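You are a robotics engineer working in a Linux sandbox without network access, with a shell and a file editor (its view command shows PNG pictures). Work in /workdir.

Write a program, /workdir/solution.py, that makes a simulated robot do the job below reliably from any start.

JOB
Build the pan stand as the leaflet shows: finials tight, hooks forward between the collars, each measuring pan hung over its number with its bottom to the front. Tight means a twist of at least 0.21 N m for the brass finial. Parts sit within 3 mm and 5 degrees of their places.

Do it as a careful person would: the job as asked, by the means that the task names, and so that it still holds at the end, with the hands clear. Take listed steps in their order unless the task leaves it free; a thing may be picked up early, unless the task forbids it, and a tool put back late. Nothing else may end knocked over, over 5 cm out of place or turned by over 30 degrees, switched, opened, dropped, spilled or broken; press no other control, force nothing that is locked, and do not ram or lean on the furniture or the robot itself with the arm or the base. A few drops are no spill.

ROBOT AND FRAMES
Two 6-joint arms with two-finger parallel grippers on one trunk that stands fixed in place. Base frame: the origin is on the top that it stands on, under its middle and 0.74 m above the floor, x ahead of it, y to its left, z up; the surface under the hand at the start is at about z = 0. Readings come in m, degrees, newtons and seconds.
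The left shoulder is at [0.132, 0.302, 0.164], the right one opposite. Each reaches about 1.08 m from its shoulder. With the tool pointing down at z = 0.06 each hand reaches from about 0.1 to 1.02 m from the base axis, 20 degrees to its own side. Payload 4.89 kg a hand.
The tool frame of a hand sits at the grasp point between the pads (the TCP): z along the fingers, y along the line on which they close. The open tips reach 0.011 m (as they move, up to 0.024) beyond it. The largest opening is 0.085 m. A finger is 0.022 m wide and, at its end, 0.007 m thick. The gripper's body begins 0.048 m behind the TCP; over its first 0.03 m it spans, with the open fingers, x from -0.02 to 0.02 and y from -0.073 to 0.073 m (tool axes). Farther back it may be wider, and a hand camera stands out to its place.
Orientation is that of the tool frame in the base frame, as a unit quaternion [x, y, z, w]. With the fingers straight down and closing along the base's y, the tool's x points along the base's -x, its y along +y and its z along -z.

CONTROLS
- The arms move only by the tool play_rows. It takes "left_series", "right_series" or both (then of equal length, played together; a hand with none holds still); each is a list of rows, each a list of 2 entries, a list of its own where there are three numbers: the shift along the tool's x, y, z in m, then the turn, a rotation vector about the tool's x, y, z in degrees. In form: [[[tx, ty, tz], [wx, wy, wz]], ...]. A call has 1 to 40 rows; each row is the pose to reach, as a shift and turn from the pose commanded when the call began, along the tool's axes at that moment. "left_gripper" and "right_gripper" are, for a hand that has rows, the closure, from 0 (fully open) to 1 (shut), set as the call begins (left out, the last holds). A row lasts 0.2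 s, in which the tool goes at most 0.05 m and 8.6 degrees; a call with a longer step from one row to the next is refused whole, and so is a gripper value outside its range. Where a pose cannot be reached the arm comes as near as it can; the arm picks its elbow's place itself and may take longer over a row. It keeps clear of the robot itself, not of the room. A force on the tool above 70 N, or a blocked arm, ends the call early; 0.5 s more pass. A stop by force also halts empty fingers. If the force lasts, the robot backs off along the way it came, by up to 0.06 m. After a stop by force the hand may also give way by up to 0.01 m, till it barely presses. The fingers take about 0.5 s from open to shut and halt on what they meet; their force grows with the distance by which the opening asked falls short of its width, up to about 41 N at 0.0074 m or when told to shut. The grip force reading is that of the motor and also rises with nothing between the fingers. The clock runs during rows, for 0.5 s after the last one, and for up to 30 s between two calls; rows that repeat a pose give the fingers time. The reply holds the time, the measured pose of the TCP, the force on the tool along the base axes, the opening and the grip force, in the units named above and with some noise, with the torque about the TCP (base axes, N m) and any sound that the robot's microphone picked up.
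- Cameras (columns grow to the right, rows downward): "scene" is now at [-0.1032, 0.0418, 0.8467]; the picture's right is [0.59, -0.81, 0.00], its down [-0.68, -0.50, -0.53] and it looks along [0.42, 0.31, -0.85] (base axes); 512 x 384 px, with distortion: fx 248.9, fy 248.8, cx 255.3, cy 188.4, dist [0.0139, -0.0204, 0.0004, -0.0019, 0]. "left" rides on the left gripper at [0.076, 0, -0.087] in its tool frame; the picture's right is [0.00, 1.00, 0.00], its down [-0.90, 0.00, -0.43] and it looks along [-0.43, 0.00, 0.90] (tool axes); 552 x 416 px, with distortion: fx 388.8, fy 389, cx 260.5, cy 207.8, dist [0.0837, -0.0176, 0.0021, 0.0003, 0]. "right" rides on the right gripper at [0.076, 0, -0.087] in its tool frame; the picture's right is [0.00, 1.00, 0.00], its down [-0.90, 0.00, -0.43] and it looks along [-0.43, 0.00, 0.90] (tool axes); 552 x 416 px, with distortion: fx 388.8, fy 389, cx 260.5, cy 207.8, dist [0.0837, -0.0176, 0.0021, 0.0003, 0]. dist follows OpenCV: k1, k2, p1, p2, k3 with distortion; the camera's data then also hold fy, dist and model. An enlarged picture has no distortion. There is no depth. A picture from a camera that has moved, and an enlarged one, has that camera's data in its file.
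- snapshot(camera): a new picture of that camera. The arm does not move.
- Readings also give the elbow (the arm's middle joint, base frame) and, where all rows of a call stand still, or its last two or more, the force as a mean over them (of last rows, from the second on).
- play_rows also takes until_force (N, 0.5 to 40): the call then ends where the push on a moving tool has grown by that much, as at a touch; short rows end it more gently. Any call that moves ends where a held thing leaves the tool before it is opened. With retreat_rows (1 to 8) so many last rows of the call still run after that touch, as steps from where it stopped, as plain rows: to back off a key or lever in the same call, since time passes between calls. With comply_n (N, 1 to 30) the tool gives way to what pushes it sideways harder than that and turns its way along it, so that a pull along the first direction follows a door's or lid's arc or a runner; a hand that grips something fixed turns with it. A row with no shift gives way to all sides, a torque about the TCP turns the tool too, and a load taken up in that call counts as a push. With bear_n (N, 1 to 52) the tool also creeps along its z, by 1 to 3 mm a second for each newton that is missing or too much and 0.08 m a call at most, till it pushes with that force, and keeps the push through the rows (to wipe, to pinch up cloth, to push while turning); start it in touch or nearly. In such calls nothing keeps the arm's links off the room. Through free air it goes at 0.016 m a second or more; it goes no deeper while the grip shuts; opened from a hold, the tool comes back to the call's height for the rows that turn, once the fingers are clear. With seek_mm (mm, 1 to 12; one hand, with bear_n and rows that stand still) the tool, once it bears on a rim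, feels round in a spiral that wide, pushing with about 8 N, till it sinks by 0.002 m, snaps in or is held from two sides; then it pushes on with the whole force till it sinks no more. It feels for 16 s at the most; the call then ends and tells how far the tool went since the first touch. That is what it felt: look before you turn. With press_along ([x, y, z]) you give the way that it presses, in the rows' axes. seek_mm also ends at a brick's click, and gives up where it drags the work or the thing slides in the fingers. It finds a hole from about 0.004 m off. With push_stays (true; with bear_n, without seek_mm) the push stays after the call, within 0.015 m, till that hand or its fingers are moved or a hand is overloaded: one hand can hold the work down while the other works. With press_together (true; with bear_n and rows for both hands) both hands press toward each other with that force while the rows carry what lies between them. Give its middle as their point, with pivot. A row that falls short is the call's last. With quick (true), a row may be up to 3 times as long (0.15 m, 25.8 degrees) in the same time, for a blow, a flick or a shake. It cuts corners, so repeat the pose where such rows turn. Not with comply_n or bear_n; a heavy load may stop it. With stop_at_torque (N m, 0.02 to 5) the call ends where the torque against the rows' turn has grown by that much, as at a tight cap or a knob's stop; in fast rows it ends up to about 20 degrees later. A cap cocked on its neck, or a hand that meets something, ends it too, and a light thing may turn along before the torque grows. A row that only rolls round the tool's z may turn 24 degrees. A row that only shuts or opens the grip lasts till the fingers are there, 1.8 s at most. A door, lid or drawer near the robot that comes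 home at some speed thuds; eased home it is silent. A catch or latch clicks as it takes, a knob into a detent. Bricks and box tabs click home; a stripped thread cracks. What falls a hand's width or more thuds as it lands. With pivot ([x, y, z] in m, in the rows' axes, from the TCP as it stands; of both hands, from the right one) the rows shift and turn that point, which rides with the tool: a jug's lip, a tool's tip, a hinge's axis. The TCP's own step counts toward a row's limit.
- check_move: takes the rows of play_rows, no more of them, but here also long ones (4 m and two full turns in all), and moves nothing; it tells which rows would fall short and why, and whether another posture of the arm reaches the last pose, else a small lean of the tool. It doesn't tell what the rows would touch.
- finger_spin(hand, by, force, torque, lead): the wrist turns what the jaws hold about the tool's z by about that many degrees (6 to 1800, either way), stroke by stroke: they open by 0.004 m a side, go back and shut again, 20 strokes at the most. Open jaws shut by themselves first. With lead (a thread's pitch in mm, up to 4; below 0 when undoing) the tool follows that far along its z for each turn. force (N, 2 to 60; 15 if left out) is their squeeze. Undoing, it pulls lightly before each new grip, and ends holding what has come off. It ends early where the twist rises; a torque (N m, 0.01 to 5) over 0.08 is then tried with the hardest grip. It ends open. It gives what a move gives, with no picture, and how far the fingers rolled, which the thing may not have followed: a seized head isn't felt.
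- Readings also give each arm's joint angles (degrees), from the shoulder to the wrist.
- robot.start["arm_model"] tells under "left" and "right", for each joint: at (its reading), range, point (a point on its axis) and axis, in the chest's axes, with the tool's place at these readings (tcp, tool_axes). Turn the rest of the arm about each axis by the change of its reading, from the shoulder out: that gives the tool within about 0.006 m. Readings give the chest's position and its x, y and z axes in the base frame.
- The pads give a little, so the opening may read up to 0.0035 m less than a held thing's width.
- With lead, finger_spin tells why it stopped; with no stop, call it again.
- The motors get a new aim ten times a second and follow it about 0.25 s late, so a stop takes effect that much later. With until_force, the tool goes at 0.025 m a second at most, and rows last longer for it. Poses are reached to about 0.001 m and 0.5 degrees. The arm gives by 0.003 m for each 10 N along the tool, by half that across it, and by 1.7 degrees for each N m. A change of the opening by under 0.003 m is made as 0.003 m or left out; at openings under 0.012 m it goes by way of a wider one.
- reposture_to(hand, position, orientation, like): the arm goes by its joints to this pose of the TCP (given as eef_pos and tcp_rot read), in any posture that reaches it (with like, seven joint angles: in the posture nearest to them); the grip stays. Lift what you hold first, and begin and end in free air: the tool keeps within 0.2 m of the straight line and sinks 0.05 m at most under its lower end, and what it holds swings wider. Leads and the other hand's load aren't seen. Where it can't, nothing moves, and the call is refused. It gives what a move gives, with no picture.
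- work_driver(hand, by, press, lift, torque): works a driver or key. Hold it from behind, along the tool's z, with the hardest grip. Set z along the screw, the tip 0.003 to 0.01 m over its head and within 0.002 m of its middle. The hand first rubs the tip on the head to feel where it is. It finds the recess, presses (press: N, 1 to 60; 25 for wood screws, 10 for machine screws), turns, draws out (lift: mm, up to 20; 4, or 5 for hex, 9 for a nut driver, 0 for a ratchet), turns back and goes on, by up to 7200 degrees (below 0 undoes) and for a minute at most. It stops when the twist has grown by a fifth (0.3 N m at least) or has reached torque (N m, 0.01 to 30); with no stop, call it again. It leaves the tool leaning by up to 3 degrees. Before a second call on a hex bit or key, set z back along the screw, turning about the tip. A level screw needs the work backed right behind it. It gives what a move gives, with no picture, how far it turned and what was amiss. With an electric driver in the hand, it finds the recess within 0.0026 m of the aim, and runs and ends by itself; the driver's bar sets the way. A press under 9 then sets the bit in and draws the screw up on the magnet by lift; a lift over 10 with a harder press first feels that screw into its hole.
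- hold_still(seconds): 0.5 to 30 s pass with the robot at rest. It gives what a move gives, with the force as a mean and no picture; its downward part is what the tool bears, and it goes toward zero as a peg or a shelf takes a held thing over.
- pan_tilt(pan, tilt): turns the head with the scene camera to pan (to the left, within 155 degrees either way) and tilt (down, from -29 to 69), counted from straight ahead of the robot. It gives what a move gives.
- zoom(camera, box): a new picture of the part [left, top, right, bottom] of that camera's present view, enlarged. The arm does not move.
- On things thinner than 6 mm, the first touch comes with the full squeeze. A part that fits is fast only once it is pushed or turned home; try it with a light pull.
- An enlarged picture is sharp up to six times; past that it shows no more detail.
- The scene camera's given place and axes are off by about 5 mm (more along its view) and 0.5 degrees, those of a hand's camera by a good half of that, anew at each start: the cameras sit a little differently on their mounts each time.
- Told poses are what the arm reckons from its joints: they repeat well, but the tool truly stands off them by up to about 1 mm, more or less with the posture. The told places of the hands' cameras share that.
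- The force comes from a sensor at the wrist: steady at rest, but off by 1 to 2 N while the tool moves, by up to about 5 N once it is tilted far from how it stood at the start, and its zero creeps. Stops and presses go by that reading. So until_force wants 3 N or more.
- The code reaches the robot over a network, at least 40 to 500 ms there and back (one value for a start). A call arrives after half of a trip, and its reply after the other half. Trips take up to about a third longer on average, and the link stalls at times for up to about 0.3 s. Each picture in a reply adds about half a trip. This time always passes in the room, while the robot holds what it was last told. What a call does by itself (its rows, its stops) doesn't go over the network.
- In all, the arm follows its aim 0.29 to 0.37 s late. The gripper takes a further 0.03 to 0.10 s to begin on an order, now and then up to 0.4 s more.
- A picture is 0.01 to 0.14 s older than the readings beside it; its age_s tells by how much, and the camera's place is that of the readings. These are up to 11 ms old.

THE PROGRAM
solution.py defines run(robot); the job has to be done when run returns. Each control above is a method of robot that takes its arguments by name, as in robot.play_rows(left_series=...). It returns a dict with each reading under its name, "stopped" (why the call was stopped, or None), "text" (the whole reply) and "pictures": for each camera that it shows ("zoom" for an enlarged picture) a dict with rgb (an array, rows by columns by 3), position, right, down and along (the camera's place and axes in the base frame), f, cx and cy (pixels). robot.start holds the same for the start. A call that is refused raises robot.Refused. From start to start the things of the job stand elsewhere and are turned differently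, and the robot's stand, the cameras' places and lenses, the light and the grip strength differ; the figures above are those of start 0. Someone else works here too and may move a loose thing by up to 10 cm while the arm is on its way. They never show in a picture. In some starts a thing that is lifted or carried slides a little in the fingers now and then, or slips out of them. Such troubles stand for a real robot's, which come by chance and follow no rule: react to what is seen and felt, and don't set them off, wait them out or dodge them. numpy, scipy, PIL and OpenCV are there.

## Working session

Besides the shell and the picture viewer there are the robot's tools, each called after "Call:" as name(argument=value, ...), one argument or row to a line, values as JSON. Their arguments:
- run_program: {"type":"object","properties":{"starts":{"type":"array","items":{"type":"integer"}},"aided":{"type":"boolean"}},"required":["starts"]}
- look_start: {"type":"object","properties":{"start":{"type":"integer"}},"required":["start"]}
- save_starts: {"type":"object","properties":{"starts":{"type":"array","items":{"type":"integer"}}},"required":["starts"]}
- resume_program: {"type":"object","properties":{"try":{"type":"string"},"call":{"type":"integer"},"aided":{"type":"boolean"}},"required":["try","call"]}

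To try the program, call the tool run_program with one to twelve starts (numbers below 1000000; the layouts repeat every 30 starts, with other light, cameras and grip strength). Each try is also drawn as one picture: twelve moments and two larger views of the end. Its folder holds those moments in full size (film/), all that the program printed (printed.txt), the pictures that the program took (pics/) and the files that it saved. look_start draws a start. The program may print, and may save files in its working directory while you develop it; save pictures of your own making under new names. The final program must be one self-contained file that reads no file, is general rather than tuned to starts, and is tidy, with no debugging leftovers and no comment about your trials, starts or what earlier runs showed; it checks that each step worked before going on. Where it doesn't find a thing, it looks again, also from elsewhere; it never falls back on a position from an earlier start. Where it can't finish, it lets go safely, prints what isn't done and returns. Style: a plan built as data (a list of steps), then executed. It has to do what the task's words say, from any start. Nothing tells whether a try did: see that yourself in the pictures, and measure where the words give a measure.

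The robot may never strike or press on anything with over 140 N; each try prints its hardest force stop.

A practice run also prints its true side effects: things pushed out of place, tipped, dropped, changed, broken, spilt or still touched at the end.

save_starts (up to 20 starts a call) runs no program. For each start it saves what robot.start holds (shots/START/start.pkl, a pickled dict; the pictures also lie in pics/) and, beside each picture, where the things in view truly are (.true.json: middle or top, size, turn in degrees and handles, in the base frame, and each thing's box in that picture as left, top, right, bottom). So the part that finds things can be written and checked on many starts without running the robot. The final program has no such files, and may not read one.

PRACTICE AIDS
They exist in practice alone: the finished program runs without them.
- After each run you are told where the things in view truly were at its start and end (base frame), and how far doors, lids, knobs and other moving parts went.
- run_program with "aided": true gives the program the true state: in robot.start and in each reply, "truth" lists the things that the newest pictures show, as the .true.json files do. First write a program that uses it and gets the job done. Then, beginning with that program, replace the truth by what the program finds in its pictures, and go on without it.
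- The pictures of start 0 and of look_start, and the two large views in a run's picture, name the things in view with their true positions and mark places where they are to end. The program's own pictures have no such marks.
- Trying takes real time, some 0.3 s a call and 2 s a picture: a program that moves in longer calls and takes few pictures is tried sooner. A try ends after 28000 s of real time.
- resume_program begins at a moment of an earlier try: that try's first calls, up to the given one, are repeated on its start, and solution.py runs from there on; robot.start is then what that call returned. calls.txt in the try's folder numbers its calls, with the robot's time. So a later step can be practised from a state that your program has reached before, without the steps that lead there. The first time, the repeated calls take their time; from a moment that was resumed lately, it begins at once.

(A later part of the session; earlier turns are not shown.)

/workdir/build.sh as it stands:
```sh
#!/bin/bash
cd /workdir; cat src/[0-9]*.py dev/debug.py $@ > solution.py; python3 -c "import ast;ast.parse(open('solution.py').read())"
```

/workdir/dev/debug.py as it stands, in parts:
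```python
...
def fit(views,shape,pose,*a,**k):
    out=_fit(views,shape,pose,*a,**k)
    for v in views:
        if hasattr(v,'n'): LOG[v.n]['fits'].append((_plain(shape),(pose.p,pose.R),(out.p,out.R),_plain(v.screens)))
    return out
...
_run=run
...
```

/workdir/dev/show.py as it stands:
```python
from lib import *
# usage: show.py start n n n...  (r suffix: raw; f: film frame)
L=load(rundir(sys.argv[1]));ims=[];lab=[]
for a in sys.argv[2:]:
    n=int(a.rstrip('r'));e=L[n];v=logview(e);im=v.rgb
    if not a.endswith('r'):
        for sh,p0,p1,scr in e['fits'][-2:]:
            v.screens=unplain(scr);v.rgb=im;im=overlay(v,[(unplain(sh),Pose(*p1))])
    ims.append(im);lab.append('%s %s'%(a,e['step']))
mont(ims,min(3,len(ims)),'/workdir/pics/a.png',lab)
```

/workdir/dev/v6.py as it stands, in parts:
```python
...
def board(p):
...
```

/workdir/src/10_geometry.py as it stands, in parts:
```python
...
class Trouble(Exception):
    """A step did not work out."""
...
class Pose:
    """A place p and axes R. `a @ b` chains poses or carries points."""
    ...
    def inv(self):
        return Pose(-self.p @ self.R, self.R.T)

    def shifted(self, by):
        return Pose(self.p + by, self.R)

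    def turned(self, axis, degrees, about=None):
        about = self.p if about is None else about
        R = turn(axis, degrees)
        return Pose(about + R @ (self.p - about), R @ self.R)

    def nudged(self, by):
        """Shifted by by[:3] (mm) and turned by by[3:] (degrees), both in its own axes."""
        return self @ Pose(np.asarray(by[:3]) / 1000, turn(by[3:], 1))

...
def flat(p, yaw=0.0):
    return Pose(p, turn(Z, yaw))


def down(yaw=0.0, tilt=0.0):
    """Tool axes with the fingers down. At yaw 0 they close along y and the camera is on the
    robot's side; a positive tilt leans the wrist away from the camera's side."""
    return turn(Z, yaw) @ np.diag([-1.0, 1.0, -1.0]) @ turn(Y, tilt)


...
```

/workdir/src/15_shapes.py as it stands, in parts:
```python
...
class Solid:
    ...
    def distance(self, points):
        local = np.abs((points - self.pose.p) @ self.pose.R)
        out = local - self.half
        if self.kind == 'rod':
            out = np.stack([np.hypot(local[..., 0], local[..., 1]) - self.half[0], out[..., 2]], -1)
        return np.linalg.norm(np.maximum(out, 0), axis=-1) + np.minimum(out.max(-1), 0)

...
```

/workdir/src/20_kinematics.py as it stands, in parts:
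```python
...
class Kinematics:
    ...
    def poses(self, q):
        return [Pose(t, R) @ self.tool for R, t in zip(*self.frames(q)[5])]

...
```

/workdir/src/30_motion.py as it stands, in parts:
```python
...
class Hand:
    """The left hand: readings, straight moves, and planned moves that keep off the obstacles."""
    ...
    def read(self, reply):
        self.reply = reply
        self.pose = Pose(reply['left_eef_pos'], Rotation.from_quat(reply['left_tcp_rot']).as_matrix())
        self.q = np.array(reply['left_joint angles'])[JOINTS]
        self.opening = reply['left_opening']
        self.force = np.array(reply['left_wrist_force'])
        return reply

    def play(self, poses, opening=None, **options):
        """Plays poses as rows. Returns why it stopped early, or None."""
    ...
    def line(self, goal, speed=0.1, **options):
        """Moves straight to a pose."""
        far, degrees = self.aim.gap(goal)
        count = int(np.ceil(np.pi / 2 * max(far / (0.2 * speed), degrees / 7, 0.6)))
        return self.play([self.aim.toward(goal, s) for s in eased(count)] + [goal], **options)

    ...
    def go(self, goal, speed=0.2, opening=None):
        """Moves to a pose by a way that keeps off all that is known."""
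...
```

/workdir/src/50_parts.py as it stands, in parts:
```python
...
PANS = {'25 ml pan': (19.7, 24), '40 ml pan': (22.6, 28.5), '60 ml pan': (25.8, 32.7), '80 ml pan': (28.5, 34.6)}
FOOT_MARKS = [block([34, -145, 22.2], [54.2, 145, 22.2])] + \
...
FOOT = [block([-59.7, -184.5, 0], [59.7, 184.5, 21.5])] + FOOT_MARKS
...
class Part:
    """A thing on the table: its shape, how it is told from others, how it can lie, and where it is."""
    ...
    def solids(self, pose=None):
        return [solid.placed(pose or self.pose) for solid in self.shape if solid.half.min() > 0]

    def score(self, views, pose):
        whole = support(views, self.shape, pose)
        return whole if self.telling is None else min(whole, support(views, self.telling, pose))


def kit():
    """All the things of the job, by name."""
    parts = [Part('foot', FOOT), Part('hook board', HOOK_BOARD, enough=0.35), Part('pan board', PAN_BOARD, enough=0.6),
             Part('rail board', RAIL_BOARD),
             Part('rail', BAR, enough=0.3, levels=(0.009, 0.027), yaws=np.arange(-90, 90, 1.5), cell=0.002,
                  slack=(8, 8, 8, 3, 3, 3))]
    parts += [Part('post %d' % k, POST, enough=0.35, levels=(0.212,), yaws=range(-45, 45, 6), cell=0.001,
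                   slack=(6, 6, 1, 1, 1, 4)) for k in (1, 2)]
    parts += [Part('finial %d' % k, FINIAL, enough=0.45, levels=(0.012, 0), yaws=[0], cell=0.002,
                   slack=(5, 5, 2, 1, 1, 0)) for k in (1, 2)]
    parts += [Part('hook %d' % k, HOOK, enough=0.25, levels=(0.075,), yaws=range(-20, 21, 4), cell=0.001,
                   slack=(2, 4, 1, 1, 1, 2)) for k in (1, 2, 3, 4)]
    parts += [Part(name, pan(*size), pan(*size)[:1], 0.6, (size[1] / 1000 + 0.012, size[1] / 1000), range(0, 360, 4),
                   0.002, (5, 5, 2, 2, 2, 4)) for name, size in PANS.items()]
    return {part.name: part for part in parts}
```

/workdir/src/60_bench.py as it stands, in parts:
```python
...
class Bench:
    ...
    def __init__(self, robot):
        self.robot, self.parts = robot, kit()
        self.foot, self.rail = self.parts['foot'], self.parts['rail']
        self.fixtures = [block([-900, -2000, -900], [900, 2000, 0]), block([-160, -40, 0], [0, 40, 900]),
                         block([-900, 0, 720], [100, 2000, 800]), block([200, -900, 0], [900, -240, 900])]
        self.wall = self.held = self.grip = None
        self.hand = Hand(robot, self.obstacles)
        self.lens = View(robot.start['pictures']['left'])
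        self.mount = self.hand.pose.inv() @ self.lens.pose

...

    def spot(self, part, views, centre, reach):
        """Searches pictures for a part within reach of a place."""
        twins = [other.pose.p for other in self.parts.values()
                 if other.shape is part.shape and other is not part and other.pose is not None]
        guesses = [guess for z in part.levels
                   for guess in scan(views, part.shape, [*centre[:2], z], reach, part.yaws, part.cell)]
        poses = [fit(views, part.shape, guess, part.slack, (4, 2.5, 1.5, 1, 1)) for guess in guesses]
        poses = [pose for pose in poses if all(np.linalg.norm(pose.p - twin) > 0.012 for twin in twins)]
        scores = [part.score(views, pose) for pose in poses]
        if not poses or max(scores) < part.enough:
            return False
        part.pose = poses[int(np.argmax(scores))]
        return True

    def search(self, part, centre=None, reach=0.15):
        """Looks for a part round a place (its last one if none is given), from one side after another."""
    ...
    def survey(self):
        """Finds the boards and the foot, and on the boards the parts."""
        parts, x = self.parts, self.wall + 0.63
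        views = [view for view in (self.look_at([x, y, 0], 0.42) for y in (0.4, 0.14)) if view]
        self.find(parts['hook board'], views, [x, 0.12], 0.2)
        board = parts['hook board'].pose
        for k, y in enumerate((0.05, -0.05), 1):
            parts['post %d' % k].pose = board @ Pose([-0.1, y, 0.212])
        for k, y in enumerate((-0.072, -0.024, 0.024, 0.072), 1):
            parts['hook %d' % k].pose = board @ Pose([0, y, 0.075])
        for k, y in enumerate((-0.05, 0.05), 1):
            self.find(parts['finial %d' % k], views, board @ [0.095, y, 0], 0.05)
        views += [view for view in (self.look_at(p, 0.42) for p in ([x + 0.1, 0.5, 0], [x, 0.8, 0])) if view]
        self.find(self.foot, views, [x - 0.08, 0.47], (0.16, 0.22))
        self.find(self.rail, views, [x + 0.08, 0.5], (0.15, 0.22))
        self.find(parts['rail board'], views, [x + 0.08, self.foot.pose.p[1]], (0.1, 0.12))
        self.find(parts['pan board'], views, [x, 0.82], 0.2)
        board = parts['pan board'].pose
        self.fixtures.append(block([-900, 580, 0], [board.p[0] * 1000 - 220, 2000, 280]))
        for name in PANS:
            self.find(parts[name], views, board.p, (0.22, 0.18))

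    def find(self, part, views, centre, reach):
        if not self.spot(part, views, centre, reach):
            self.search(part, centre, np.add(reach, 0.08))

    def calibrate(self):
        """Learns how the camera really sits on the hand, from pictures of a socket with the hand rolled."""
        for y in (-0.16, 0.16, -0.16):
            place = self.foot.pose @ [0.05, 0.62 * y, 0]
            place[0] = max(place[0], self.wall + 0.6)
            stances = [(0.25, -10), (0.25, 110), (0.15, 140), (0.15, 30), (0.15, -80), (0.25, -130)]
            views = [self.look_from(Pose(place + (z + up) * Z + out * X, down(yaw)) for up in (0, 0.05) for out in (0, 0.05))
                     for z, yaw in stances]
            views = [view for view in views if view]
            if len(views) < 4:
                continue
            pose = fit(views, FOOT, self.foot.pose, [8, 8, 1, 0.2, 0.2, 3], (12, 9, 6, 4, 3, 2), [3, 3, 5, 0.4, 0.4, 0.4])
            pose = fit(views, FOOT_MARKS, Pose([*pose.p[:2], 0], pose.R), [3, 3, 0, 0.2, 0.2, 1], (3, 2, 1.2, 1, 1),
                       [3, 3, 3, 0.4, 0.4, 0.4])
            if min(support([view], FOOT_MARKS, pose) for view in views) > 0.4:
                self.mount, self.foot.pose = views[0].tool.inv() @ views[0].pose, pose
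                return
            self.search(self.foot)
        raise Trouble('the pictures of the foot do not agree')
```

View /workdir/pics/a.png

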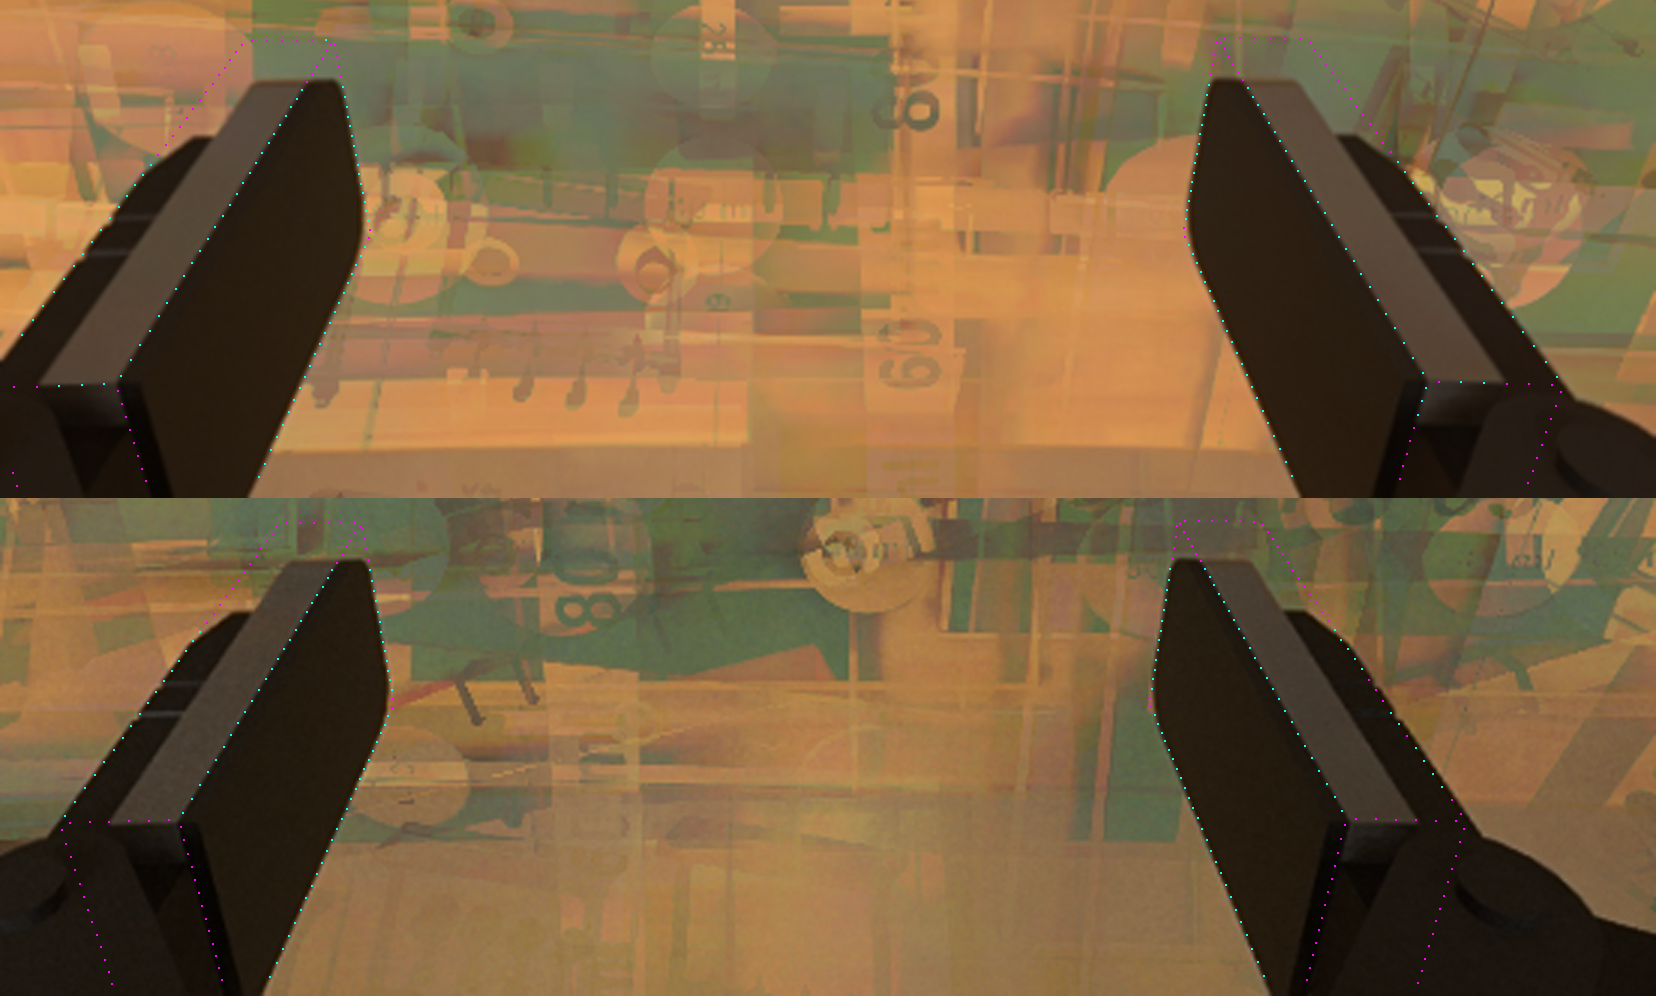

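```bash
cd /workdir; python3 - <<'E'
b=open('src/60_bench.py').read()
b=b.replace('''        for name in PANS:
            self.find(parts[name], views, board.p, (0.22, 0.18))
''','''        for name in PANS:
            self.find(parts[name], views, board.p, (0.22, 0.18))
        self.overviews = views
''')
b=b.replace('''            views = [view for view in views if view]
            if len(views) < 4:
                continue
            pose = fit(views, FOOT, self.foot.pose, [8, 8, 1, 0.2, 0.2, 3], (12, 9, 6, 4, 3, 2), [3, 3, 5, 0.4, 0.4, 0.4])
            pose = fit(views, FOOT_MARKS, Pose([*pose.p[:2], 0], pose.R), [3, 3, 0, 0.2, 0.2, 1], (3, 2, 1.2, 1, 1),
                       [3, 3, 3, 0.4, 0.4, 0.4])
''','''            views = [view for view in views if view]
            if len(views) < 4:
                continue
            every, pose = views + self.overviews, self.foot.pose
            pose = fit(every, FOOT, flat([*pose.p[:2], 0], pose.yaw), [8, 8, 0, 0, 0, 3], (14, 10, 7, 5, 3, 2),
                       [3, 3, 6, 0.4, 0.4, 0.4])
            pose = fit(every, FOOT_MARKS, pose, [3, 3, 0, 0.1, 0.1, 1], (3, 2, 1.2, 1, 1), [3, 3, 3, 0.4, 0.4, 0.4])
''')
b=b.replace('''            self.search(self.foot)
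        raise Trouble('the pictures''','''            self.overviews = [self.search(self.foot)]
        raise Trouble('the pictures''')
b=b.replace("self.wall = self.held = self.grip = None","self.wall = self.held = self.grip = None\n        self.overviews = []")
b=b.replace('''        scores = [part.score(views, pose) for pose in poses]
        if not poses or max(scores) < part.enough:
            return False
        part.pose = poses[int(np.argmax(scores))]
''','''        scores = [part.score(views, pose) for pose in poses]
        if not poses or max(scores) < part.enough:
            return False
        afloat = [len(part.levels) > 1 and abs(pose.p[2] - min(part.levels) - self.floor(pose.p)) > 0.008 for pose in poses]
        part.pose = poses[int(np.argmax(scores - 0.1 * np.array(afloat)))]
''')
b=b.replace('''    def spot(self''','''    def floor(self, point):
        """The height of the board or the table under a point."""
        boards = [part for name, part in self.parts.items() if 'board' in name and part.pose is not None]
        return 0.012 * any(board.solids()[0].distance(np.array([*point[:2], 0.006])) < 0 for board in boards)

    def spot(self''')
open('src/60_bench.py','w').write(b)
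p=open('src/50_parts.py').read().replace("Part('foot', FOOT)","Part('foot', FOOT, slack=(8, 8, 0, 0, 0, 3))");open('src/50_parts.py','w').write(p)
b=open('src/60_bench.py').read().replace("[3, 3, 0, 0.1, 0.1, 1]","[3, 3, 0, 0, 0, 1]");open('src/60_bench.py','w').write(b)
E
./build.sh
```

```text
(no output)
```

Call:
run_program(
  starts=[0],
  aided=true,
)

```text
start 0: the program ran to its end; ended at 169 s after 73 calls; force stops 0; side effects: none; picture: runs/013_start0/film.png
truly, at the start (base frame, m): limestone foot middle [0.297, 0.41, 0.024], turned 93.0 degrees; square brass post middle [0.299, 0.012, 0.123], turned 91.0 degrees; square brass post middle [0.297, 0.112, 0.123], turned 91.0 degrees; collared brass rail middle [0.488, 0.47, 0.027], turned -92.0 degrees; saddle hook middle [0.414, -0.008, 0.049], turned 91.0 degrees; saddle hook middle [0.413, 0.04, 0.049], turned 91.0 degrees; saddle hook middle [0.412, 0.088, 0.049], turned 91.0 degrees; saddle hook middle [0.411, 0.136, 0.049], turned 91.0 degrees; large measuring pan middle [0.456, 0.7, 0.029], turned -90.0 degrees; brass finial middle [0.494, 0.015, 0.027], turned 91.0 degrees; brass finial middle [0.511, 0.099, 0.027], turned 2.0 degrees; rail board middle [0.474, 0.425, 0.009], turned 86.0 degrees; hook board middle [0.398, 0.063, 0.037], turned 91.0 degrees; pan board middle [0.375, 0.75, 0.006], turned 90.0 degrees
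truly, at the end (base frame, m): limestone foot middle [0.354, 0.407, 0.024], turned 91.0 degrees; square brass post middle [0.299, 0.012, 0.123], turned 91.0 degrees; square brass post middle [0.228, 0.249, 0.02], turned 90.0 degrees; collared brass rail middle [0.488, 0.47, 0.027], turned -92.0 degrees; saddle hook middle [0.414, -0.008, 0.049], turned 91.0 degrees; saddle hook middle [0.413, 0.04, 0.049], turned 91.0 degrees; saddle hook middle [0.412, 0.088, 0.049], turned 91.0 degrees; saddle hook middle [0.411, 0.136, 0.049], turned 91.0 degrees; brass finial middle [0.494, 0.015, 0.027], turned 91.0 degrees; brass finial middle [0.511, 0.099, 0.027], turned 2.0 degrees; hook board middle [0.398, 0.063, 0.037], turned 91.0 degrees
-159.4  245.3] mm [0.05 0.12 0.04] deg
== foot #72 t=164
== post 2 #72 t=164
Traceback (most recent call last):
  File "solution.py", line 1100, in run
    try: _run(spy)
         ~~~~^^^^^
  File "solution.py", line 1045, in run
    execute(builder, plan)
    ~~~~~~~^^^^^^^^^^^^^^^
  File "solution.py", line 1107, in execute
    step(*args)
    ~~~~^^^^^^^
  File "solution.py", line 1009, in set_post
    self.take(post, lambda part: grips_from([[0, 0, -0.013]], [0], (25, 31, 19, 37)), 0.016, 0.024,
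    ~~~~~~~~~^^^^^^^^^^^^^^^^^^^^^^^^^^^^^^^^^^^^^^^^^^^^^^^^^^^^^^^^^^^^^^^^^^^^^^^^^^^^^^^^^^^^^^
  File "solution.py", line 909, in take
    self.reach(part, grips, width + spare, goals, but)
    ~~~~~~~~~~^^^^^^^^^^^^^^^^^^^^^^^^^^^^^^^^^^^^^^^^
  File "solution.py", line 886, in reach
    hand.go(backed(part.pose @ grip, HOVER), opening=opening)
    ~~~~~~~^^^^^^^^^^^^^^^^^^^^^^^^^^^^^^^^^^^^^^^^^^^^^^^^^^
  File "solution.py", line 429, in go
    raise Trouble('the arm fell short of %s' % goal)
<run_path>.Trouble: the arm fell short of [324.7  10.5 256.2] mm [-179.04  -25.24 -179.87] deg
Traceback (most recent call last):
  File "solution.py", line 1100, in run
    try: _run(spy)
         ~~~~^^^^^
  File "solution.py", line 1045, in run
    execute(builder, plan)
    ~~~~~~~^^^^^^^^^^^^^^^
  File "solution.py", line 1107, in execute
    step(*args)
    ~~~~^^^^^^^
  File "solution.py", line 1009, in set_post
    self.take(post, lambda part: grips_from([[0, 0, -0.013]], [0], (25, 31, 19, 37)), 0.016, 0.024,
    ~~~~~~~~~^^^^^^^^^^^^^^^^^^^^^^^^^^^^^^^^^^^^^^^^^^^^^^^^^^^^^^^^^^^^^^^^^^^^^^^^^^^^^^^^^^^^^^
  File "solution.py", line 909, in take
    self.reach(part, grips, width + spare, goals, but)
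    ~~~~~~~~~~^^^^^^^^^^^^^^^^^^^^^^^^^^^^^^^^^^^^^^^^
  File "solution.py", line 886, in reach
    hand.go(backed(part.pose @ grip, HOVER), opening=opening)
    ~~~~~~~^^^^^^^^^^^^^^^^^^^^^^^^^^^^^^^^^^^^^^^^^^^^^^^^^^
  File "solution.py", line 429, in go
    raise Trouble('the arm fell short of %s' % goal)
<run_path>.Trouble: the arm fell short of [324.7  10.5 256.2] mm [-179.04  -25.24 -179.87] deg

END clock 169 real 100 calls 73 pics 27
```

```bash
cd /workdir; python3 - <<'E'
d=open('dev/debug.py').read()
d=d.replace('''    try: _run(spy)
    except Exception: traceback.print_exc();print(traceback.format_exc())
''','''    import sys,io
    out=sys.stdout;sys.stdout=buf=io.StringIO()
    try: _run(spy)
    except Exception: print(traceback.format_exc())
    sys.stdout=out;open('notes.txt','w').write(buf.getvalue());print(STEP[0],'|',buf.getvalue().strip().split('\\n')[-1][:200])
''')
open('dev/debug.py','w').write(d)
E
sed -n '/== post 1/,/== post 2/p' runs/013_start0/printed.txt | cut -c1-330 | grep -v '^right_\|^chest\|^head\|elbow\|joint'; cd dev; python3 show.py 0 19 20 23 24 25 26
```

```text
== post 1 #47 t=124
   refit post 1 [16] 0.85  [-0.   2.  -0.9] mm [-1.34 -0.32 -0.04] deg
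   refit post 1 [17] 0.67  [ 0.2  0.1 -1.2] mm [0.95 0.   0.03] deg
   refit post 1 [16, 17] 0.73  [ 0.1 -0.  -1. ] mm [ 0.02  0.01 -0.01] deg
   inspect [18] [0.73] [ 0.9  0.  -1.7] mm [-0.06  1.22  0.02] deg
   inspect [19, 20] [0.65] [-0.2 -0.   0.5] mm [-0.06  0.85 -0.19] deg
  post off [  -2.7    0.3 -183.8] mm [-0.05  0.59 -0.03] deg grip [  4.7  -0.  -10.8] mm [-179.8    22.7   179.85] deg
   inspect [21, 22] [0.65] [ 0.3 -0.  -0.9] mm [-0.04  0.65 -0.08] deg
  post off [  -2.4   -0.9 -197.6] mm [ 0.4   0.88 -0.26] deg grip [  4.1  -0.  -10.1] mm [-179.76   22.05  179.78] deg
   inspect [23, 24] [0.63] [ 0.1  0.1 -0.5] mm [ 0.06  0.52 -0.19] deg
  post off [  -2.2   -0.7 -200.6] mm [-0.02  0.71 -0.2 ] deg grip [ 3.8  0.  -9.7] mm [-179.82   21.52  179.58] deg
stopped in row 8 (left hand): the force on the tool changed by as much as was asked; the commanded pose now lies on the row's line, as far along as the tool got clock: 156.1
left_eef_pos: [0.3625, 0.2475, 0.2337]
left_tcp_rot: [-0.012, 0.98, 0.002, -0.198]
left_wrist_force: [-2.0, -0.9, 1.6]
left_torque: [0.14, -0.16, -0.08]
left_opening: 0.0161
left_grip_force: 40.5
stopped in row 8 (left hand): the force on the tool changed by as much as was asked; the commanded pose now lies on the row's line, as far along as the tool got [-0.0011 -0.0003  0.0077]
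clock: 158.6
left_eef_pos: [0.3629, 0.248, 0.2334]
left_tcp_rot: [-0.012, 0.98, 0.002, -0.197]
left_wrist_force: [-3.9, 0.2, 27.9]
left_mean force: [-3.73, -0.2, 22.75]
left_torque: [0.1, 0.08, -0.04]
left_opening: 0.0161
left_grip_force: 40.9
   refit post 1 [26] 0.29 FAILED [ 2.  -1.3  0.4] mm [0.09 1.43 0.33] deg
post [   1.2 -159.4  245.3] mm [0.05 0.12 0.04] deg False [   1.2 -159.4  245.3] mm [0.05 0.12 0.04] deg
== foot #72 t=164
== post 2 #72 t=164
```

View /workdir/pics/a.png

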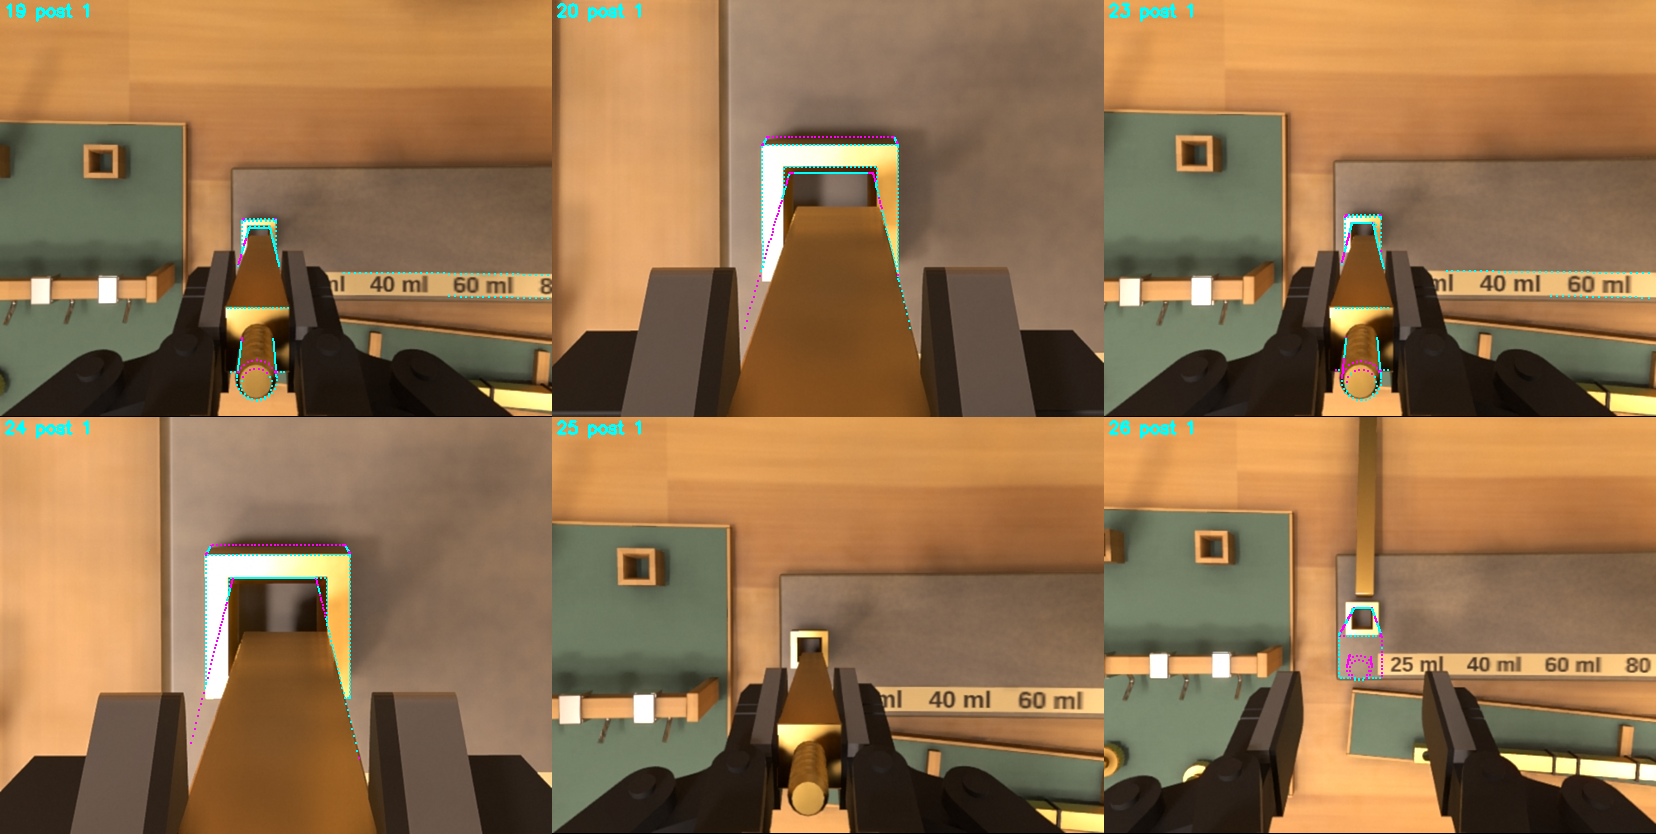

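```bash
cd /workdir; cat > dev/t_prec.py <<'E'

def run(robot):
    H=Hand(robot,lambda:[]);rng=np.random.default_rng(0)
    base=Pose([0.42,0.45,0.25],down(20,10));H.go(base)
    def err(): 
        d=H.aim.inv()@H.pose;return np.r_[(H.pose.p-H.aim.p)*1000,Rotation.from_matrix(d.R).as_rotvec(degrees=True)]
    def goal(s=0.01): return base.nudged(np.r_[rng.normal(size=3)*s*1000,rng.normal(size=3)*1])
    def test(name,f,n=8):
        E=[]
        for k in range(n): f(goal());E.append(err())
        E=np.array(E);print(name,'mean',np.round(E.mean(0),2),'sd',np.round(E.std(0),2))
    test('eased',lambda g:H.line(g,0.05))
    test('jump',lambda g:H.play([g]))
    test('jump+wait',lambda g:H.play([g]*4))
    test('from above 4',lambda g:H.play([g.shifted(0.004*Z)]*3+[g]*2))
    test('from above 10',lambda g:H.play([g.shifted(0.01*Z)]*3+[g]*2))
    test('slow down',lambda g:H.play([g.shifted(0.01*Z)]*2+[g.shifted(z*Z) for z in np.linspace(0.01,0,8)]+[g]))
    test('guarded',lambda g:(H.play([g.shifted(0.01*Z)]*2),H.play([g,g],until_force=10)))
    H.play([base]*3)
    for k in range(10):
        H.play([base.shifted(0.0003*k*X)]*2);print(np.round((H.pose.p-base.p)*1000,1),end=' ')
    print()
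    for k in range(8):
        H.play([base.turned(Z,0.15*k)]*2);print(round(H.pose.yaw-base.yaw,2),end=' ')
E
./build.sh dev/t_prec.py
```

```text
(no output)
```

Call:
run_program(
  starts=[0],
  aided=true,
)

```text
start 0: the program ran to its end; ended at 151 s after 84 calls; force stops 0; side effects: none; picture: runs/014_start0/film.png
truly, at the start (base frame, m): limestone foot middle [0.297, 0.41, 0.024], turned 93.0 degrees; square brass post middle [0.299, 0.012, 0.123], turned 91.0 degrees; square brass post middle [0.297, 0.112, 0.123], turned 91.0 degrees; collared brass rail middle [0.488, 0.47, 0.027], turned -92.0 degrees; saddle hook middle [0.414, -0.008, 0.049], turned 91.0 degrees; saddle hook middle [0.413, 0.04, 0.049], turned 91.0 degrees; saddle hook middle [0.412, 0.088, 0.049], turned 91.0 degrees; saddle hook middle [0.411, 0.136, 0.049], turned 91.0 degrees; large measuring pan middle [0.456, 0.7, 0.029], turned -90.0 degrees; brass finial middle [0.494, 0.015, 0.027], turned 91.0 degrees; brass finial middle [0.511, 0.099, 0.027], turned 2.0 degrees; rail board middle [0.474, 0.425, 0.009], turned 86.0 degrees; hook board middle [0.398, 0.063, 0.037], turned 91.0 degrees; pan board middle [0.375, 0.75, 0.006], turned 90.0 degrees
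truly, at the end (base frame, m): limestone foot middle [0.297, 0.41, 0.024], turned 93.0 degrees; square brass post middle [0.299, 0.012, 0.123], turned 91.0 degrees; square brass post middle [0.297, 0.112, 0.123], turned 91.0 degrees; collared brass rail middle [0.488, 0.47, 0.027], turned -92.0 degrees; saddle hook middle [0.414, -0.008, 0.049], turned 91.0 degrees; saddle hook middle [0.413, 0.04, 0.049], turned 91.0 degrees; saddle hook middle [0.412, 0.088, 0.049], turned 91.0 degrees; saddle hook middle [0.411, 0.136, 0.049], turned 91.0 degrees; large measuring pan middle [0.456, 0.7, 0.029], turned -90.0 degrees; brass finial middle [0.494, 0.015, 0.027], turned 91.0 degrees; brass finial middle [0.511, 0.099, 0.027], turned 2.0 degrees; rail board middle [0.474, 0.425, 0.009], turned 86.0 degrees; hook board middle [0.398, 0.063, 0.037], turned 91.0 degrees; pan board middle [0.375, 0.75, 0.006], turned 90.0 degrees
eased mean [-0.13  0.    0.05 -0.03 -0.02 -0.02] sd [0.25 0.31 0.24 0.13 0.14 0.16]
jump mean [ 0.02 -0.07  0.02 -0.01  0.01  0.02] sd [0.25 0.36 0.25 0.18 0.11 0.11]
jump+wait mean [ 0.11 -0.02  0.13  0.03 -0.01 -0.11] sd [0.26 0.25 0.28 0.09 0.14 0.09]
from above 4 mean [ 0.03 -0.06 -0.04 -0.06 -0.04 -0.01] sd [0.18 0.17 0.2  0.13 0.09 0.09]
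from above 10 mean [-0.12 -0.13  0.16  0.02 -0.08 -0.09] sd [0.17 0.14 0.32 0.13 0.08 0.14]
slow down mean [-0.08 -0.25  0.3  -0.05 -0.04 -0.04] sd [0.2  0.26 0.26 0.1  0.16 0.12]
guarded mean [-0.13 -0.14  0.3   0.04 -0.12 -0.06] sd [0.27 0.14 0.25 0.11 0.12 0.13]
[ 0.1 -0.3 -0.4] [ 0.1 -0.3 -0.4] [ 0.1 -0.3 -0.4] [ 0.1 -0.3 -0.4] [ 1.   0.3 -0.2] [ 1.6 -0.5 -0.2] [ 1.5 -0.5 -0.2] [ 1.5 -0.5 -0.2] [ 2.3  0.2 -0.5] [ 2.2  0.1 -0.5] 
0.24 0.24 0.24 0.24 0.71 0.71 0.71 1.19
```

```bash
cd /workdir; ls; cat build.sh; wc -l src/*.py dev/*.py; cat src/10_geometry.py src/15_shapes.py
```

```text
build.sh
dev
pics
runs
shots
solution.py
src
start0
#!/bin/bash
cd /workdir; cat src/[0-9]*.py dev/debug.py $@ > solution.py; python3 -c "import ast;ast.parse(open('solution.py').read())"
   92 src/10_geometry.py
  114 src/15_shapes.py
   98 src/20_kinematics.py
  126 src/30_motion.py
  170 src/40_vision.py
   77 src/50_parts.py
  172 src/60_bench.py
   89 src/70_handling.py
  107 src/80_job.py
   22 dev/base0.py
   37 dev/base1.py
   20 dev/cam.py
   63 dev/clear.py
   66 dev/debug.py
   34 dev/explore1.py
   31 dev/kin.py
   23 dev/layouts.py
   80 dev/lib.py
   12 dev/mont.py
   10 dev/show.py
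   43 dev/t_fine.py
   24 dev/t_prec.py
   48 dev/t_survey.py
    6 dev/v1.py
   15 dev/v10.py
   23 dev/v11.py
   19 dev/v12.py
   10 dev/v13.py
    9 dev/v14.py
    4 dev/v2.py
   19 dev/v3.py
   21 dev/v4.py
   37 dev/v5.py
   43 dev/v6.py
   21 dev/v7.py
   10 dev/v8.py
   14 dev/v9.py
 1809 total
import itertools

import cv2
import numpy as np
from scipy.optimize import least_squares
from scipy.spatial.transform import Rotation

X, Y, Z = np.eye(3)


class Trouble(Exception):
    """A step did not work out."""


# ---------------------------------------------------------------- geometry

def unit(v):
    v = np.asarray(v, float)
    return v / np.linalg.norm(v, axis=-1, keepdims=True)


def turn(axis, degrees):
    return Rotation.from_rotvec(np.asarray(axis, float) * degrees, degrees=True).as_matrix()


def angle(a, b):
    return float(np.degrees(np.arccos(np.clip(unit(a) @ unit(b), -1, 1))))


def wrap(degrees, period=360):
    return (degrees + period / 2) % period - period / 2


class Pose:
    """A place p and axes R. `a @ b` chains poses or carries points."""

    def __init__(self, p=(0, 0, 0), R=None):
        self.p = np.array(p, float)
        self.R = np.eye(3) if R is None else np.array(R, float)

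    def __matmul__(self, other):
        if isinstance(other, Pose):
            return Pose(self @ other.p, self.R @ other.R)
        return np.asarray(other, float) @ self.R.T + self.p

    def inv(self):
        return Pose(-self.p @ self.R, self.R.T)

    def shifted(self, by):
        return Pose(self.p + by, self.R)

    def turned(self, axis, degrees, about=None):
        about = self.p if about is None else about
        R = turn(axis, degrees)
        return Pose(about + R @ (self.p - about), R @ self.R)

    def nudged(self, by):
        """Shifted by by[:3] (mm) and turned by by[3:] (degrees), both in its own axes."""
        return self @ Pose(np.asarray(by[:3]) / 1000, turn(by[3:], 1))

    def toward(self, other, share):
        step = Rotation.from_matrix(self.R.T @ other.R).as_rotvec(degrees=True)
        return Pose(self.p + share * (other.p - self.p), self.R @ turn(step, share))

    def gap(self, other):
        """Distance (m) and turn (degrees) to another pose."""
        return (float(np.linalg.norm(other.p - self.p)),
                float(np.degrees(Rotation.from_matrix(self.R.T @ other.R).magnitude())))

    @property
    def yaw(self):
        return float(np.degrees(np.arctan2(self.R[1, 0], self.R[0, 0])))

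    def __repr__(self):
        turns = Rotation.from_matrix(self.R).as_euler('ZYX', degrees=True)
        return '%s mm %s deg' % (np.round(self.p * 1000, 1), np.round(turns, 2))


def flat(p, yaw=0.0):
    return Pose(p, turn(Z, yaw))


def down(yaw=0.0, tilt=0.0):
    """Tool axes with the fingers down. At yaw 0 they close along y and the camera is on the
    robot's side; a positive tilt leans the wrist away from the camera's side."""
    return turn(Z, yaw) @ np.diag([-1.0, 1.0, -1.0]) @ turn(Y, tilt)


def balls(a, b, radius):
    """A rod from a to b as rows of x, y, z, radius."""
    count = int(np.linalg.norm(np.subtract(b, a)) / (0.7 * radius)) + 2
    return np.c_[np.linspace(a, b, count), np.full(count, radius)]


# ---------------------------------------------------------------- shapes and their edges

def stroke(corners, step):
    """Points along a run of corners, each with the run's direction there."""
    rows = []
    for a, b in zip(corners, corners[1:]):
        a, b = np.asarray(a, float), np.asarray(b, float)
        count = int(np.clip(np.linalg.norm(b - a) / step, 1, 60))
        rows.append(np.c_[a + np.outer((np.arange(count) + 0.5) / count, b - a), np.tile(unit(b - a), (count, 1))])
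    return np.vstack(rows)


def hoop(centre, radius, step, u=X, v=Y):
    a = np.linspace(0, 2 * np.pi, int(np.clip(2 * np.pi * radius / step, 8, 90)), endpoint=False)[:, None]
    return np.c_[centre + radius * (np.cos(a) * u + np.sin(a) * v), np.cos(a) * v - np.sin(a) * u]


def slab_span(start, way, half):
    """From where to where rays run between the planes at -half and +half."""
    way = np.where(np.abs(way) < 1e-12, 1e-12, way)
    a, b = (-half - start) / way, (half - start) / way
    return np.minimum(a, b), np.maximum(a, b)


def round_span(start, way, radius):
    """From where to where rays run within a radius of the origin."""
    aa = np.maximum((way ** 2).sum(1), 1e-18)
    middle = -(start * way).sum(1) / aa
    inside = radius ** 2 - ((start + middle[:, None] * way) ** 2).sum(1)
    half = np.where(inside > 0, np.sqrt(np.abs(inside) / aa), -1)
    return middle - half, middle + half


class Solid:
    """A box, rod (round its z) or ball in a part's frame. Flat ones are marks that hide nothing."""

    def __init__(self, kind, pose, half, drawn=True):
        self.kind, self.pose, self.half, self.drawn = kind, pose, np.array(half, float), drawn

    def edges(self, eye, step):
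        (a, b, h), eye = self.half, self.pose.inv() @ eye
        levels = {-h, h}
        if self.kind == 'box':
            corners = [(a, b), (-a, b), (-a, -b), (a, -b), (a, b)]
            rows = [stroke([(*c, z) for c in corners], step) for z in levels]
            rows += [stroke([(*c, -h), (*c, h)], step) for c in corners[:4] if h]
        elif self.kind == 'rod':
            rows = [hoop(z * Z, a, step) for z in levels if 2 * a > min(step * 3, h)]
            far = np.hypot(*eye[:2])
            if h and far > a:
                for side in (-1, 1):
                    rim = turn(Z, side * np.degrees(np.arccos(a / far))) @ [*eye[:2] * a / far, 0]
                    rows.append(stroke([rim - h * Z, rim + h * Z], step))
        else:
            share = a / np.linalg.norm(eye)
            u = unit(np.cross(eye, [0.6, 0.8, 0.01]))
            rows = [hoop(eye * share ** 2, a * np.sqrt(1 - share ** 2), step, u, np.cross(unit(eye), u))]
        rows = np.vstack(rows + [np.zeros((0, 6))])
        return np.c_[self.pose @ rows[:, :3], rows[:, 3:] @ self.pose.R.T]

    def hides(self, points, eye):
        half = self.half - 0.00005
        if half[2] <= 0:
            return np.zeros(len(points), bool)
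        start = self.pose.inv() @ points
        way = self.pose.inv() @ eye - start
        near, far = slab_span(start, way, half)
        if self.kind != 'box':
            count = 2 if self.kind == 'rod' else 3
            near[:, 0], far[:, 0] = near[:, 1], far[:, 1] = round_span(start[:, :count], way[:, :count], half[0])
        return np.maximum(near.max(1), 0) < np.minimum(far.min(1), 1)

    def distance(self, points):
        local = np.abs((points - self.pose.p) @ self.pose.R)
        out = local - self.half
        if self.kind == 'rod':
            out = np.stack([np.hypot(local[..., 0], local[..., 1]) - self.half[0], out[..., 2]], -1)
        return np.linalg.norm(np.maximum(out, 0), axis=-1) + np.minimum(out.max(-1), 0)

    def bulk(self):
        """Balls that roughly fill the solid."""
        k = self.half.argmax()
        radius = np.delete(self.half, k).max()
        end = np.eye(3)[k] * (self.half[k] - 0.7 * radius) * (self.half[k] > radius)
        return balls(self.pose @ -end, self.pose @ end, 1.2 * radius)

    def placed(self, pose):
        return Solid(self.kind, pose @ self.pose, self.half, self.drawn)


def block(low, high, drawn=True):
    """A box between two corners, given in mm."""
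    low, high = np.array(low) / 1000, np.array(high) / 1000
    return Solid('box', Pose((low + high) / 2), np.abs(high - low) / 2, drawn)


def rod(a, b, radius, axis=Z, drawn=True):
    """A round bar from a to b in mm, or a circle about an axis if they are the same."""
    a, b = np.array(a) / 1000, np.array(b) / 1000
    length = np.linalg.norm(b - a)
    R = Rotation.align_vectors([b - a if length else axis], [Z])[0].as_matrix()
    return Solid('rod', Pose((a + b) / 2, R), [radius / 1000, radius / 1000, length / 2], drawn)


def ball(centre, radius):
    return Solid('ball', Pose(np.array(centre) / 1000), [radius / 1000] * 3)


def outline(shape, eye, step):
    """The edge points of a shape that an eye in its frame sees: place, direction, number of the solid."""
    rows = np.vstack([np.insert(solid.edges(eye, step), 6, k, axis=1) for k, solid in enumerate(shape) if solid.drawn])
    return rows[~np.any([solid.hides(rows[:, :3], eye) for solid in shape], axis=0)]
```

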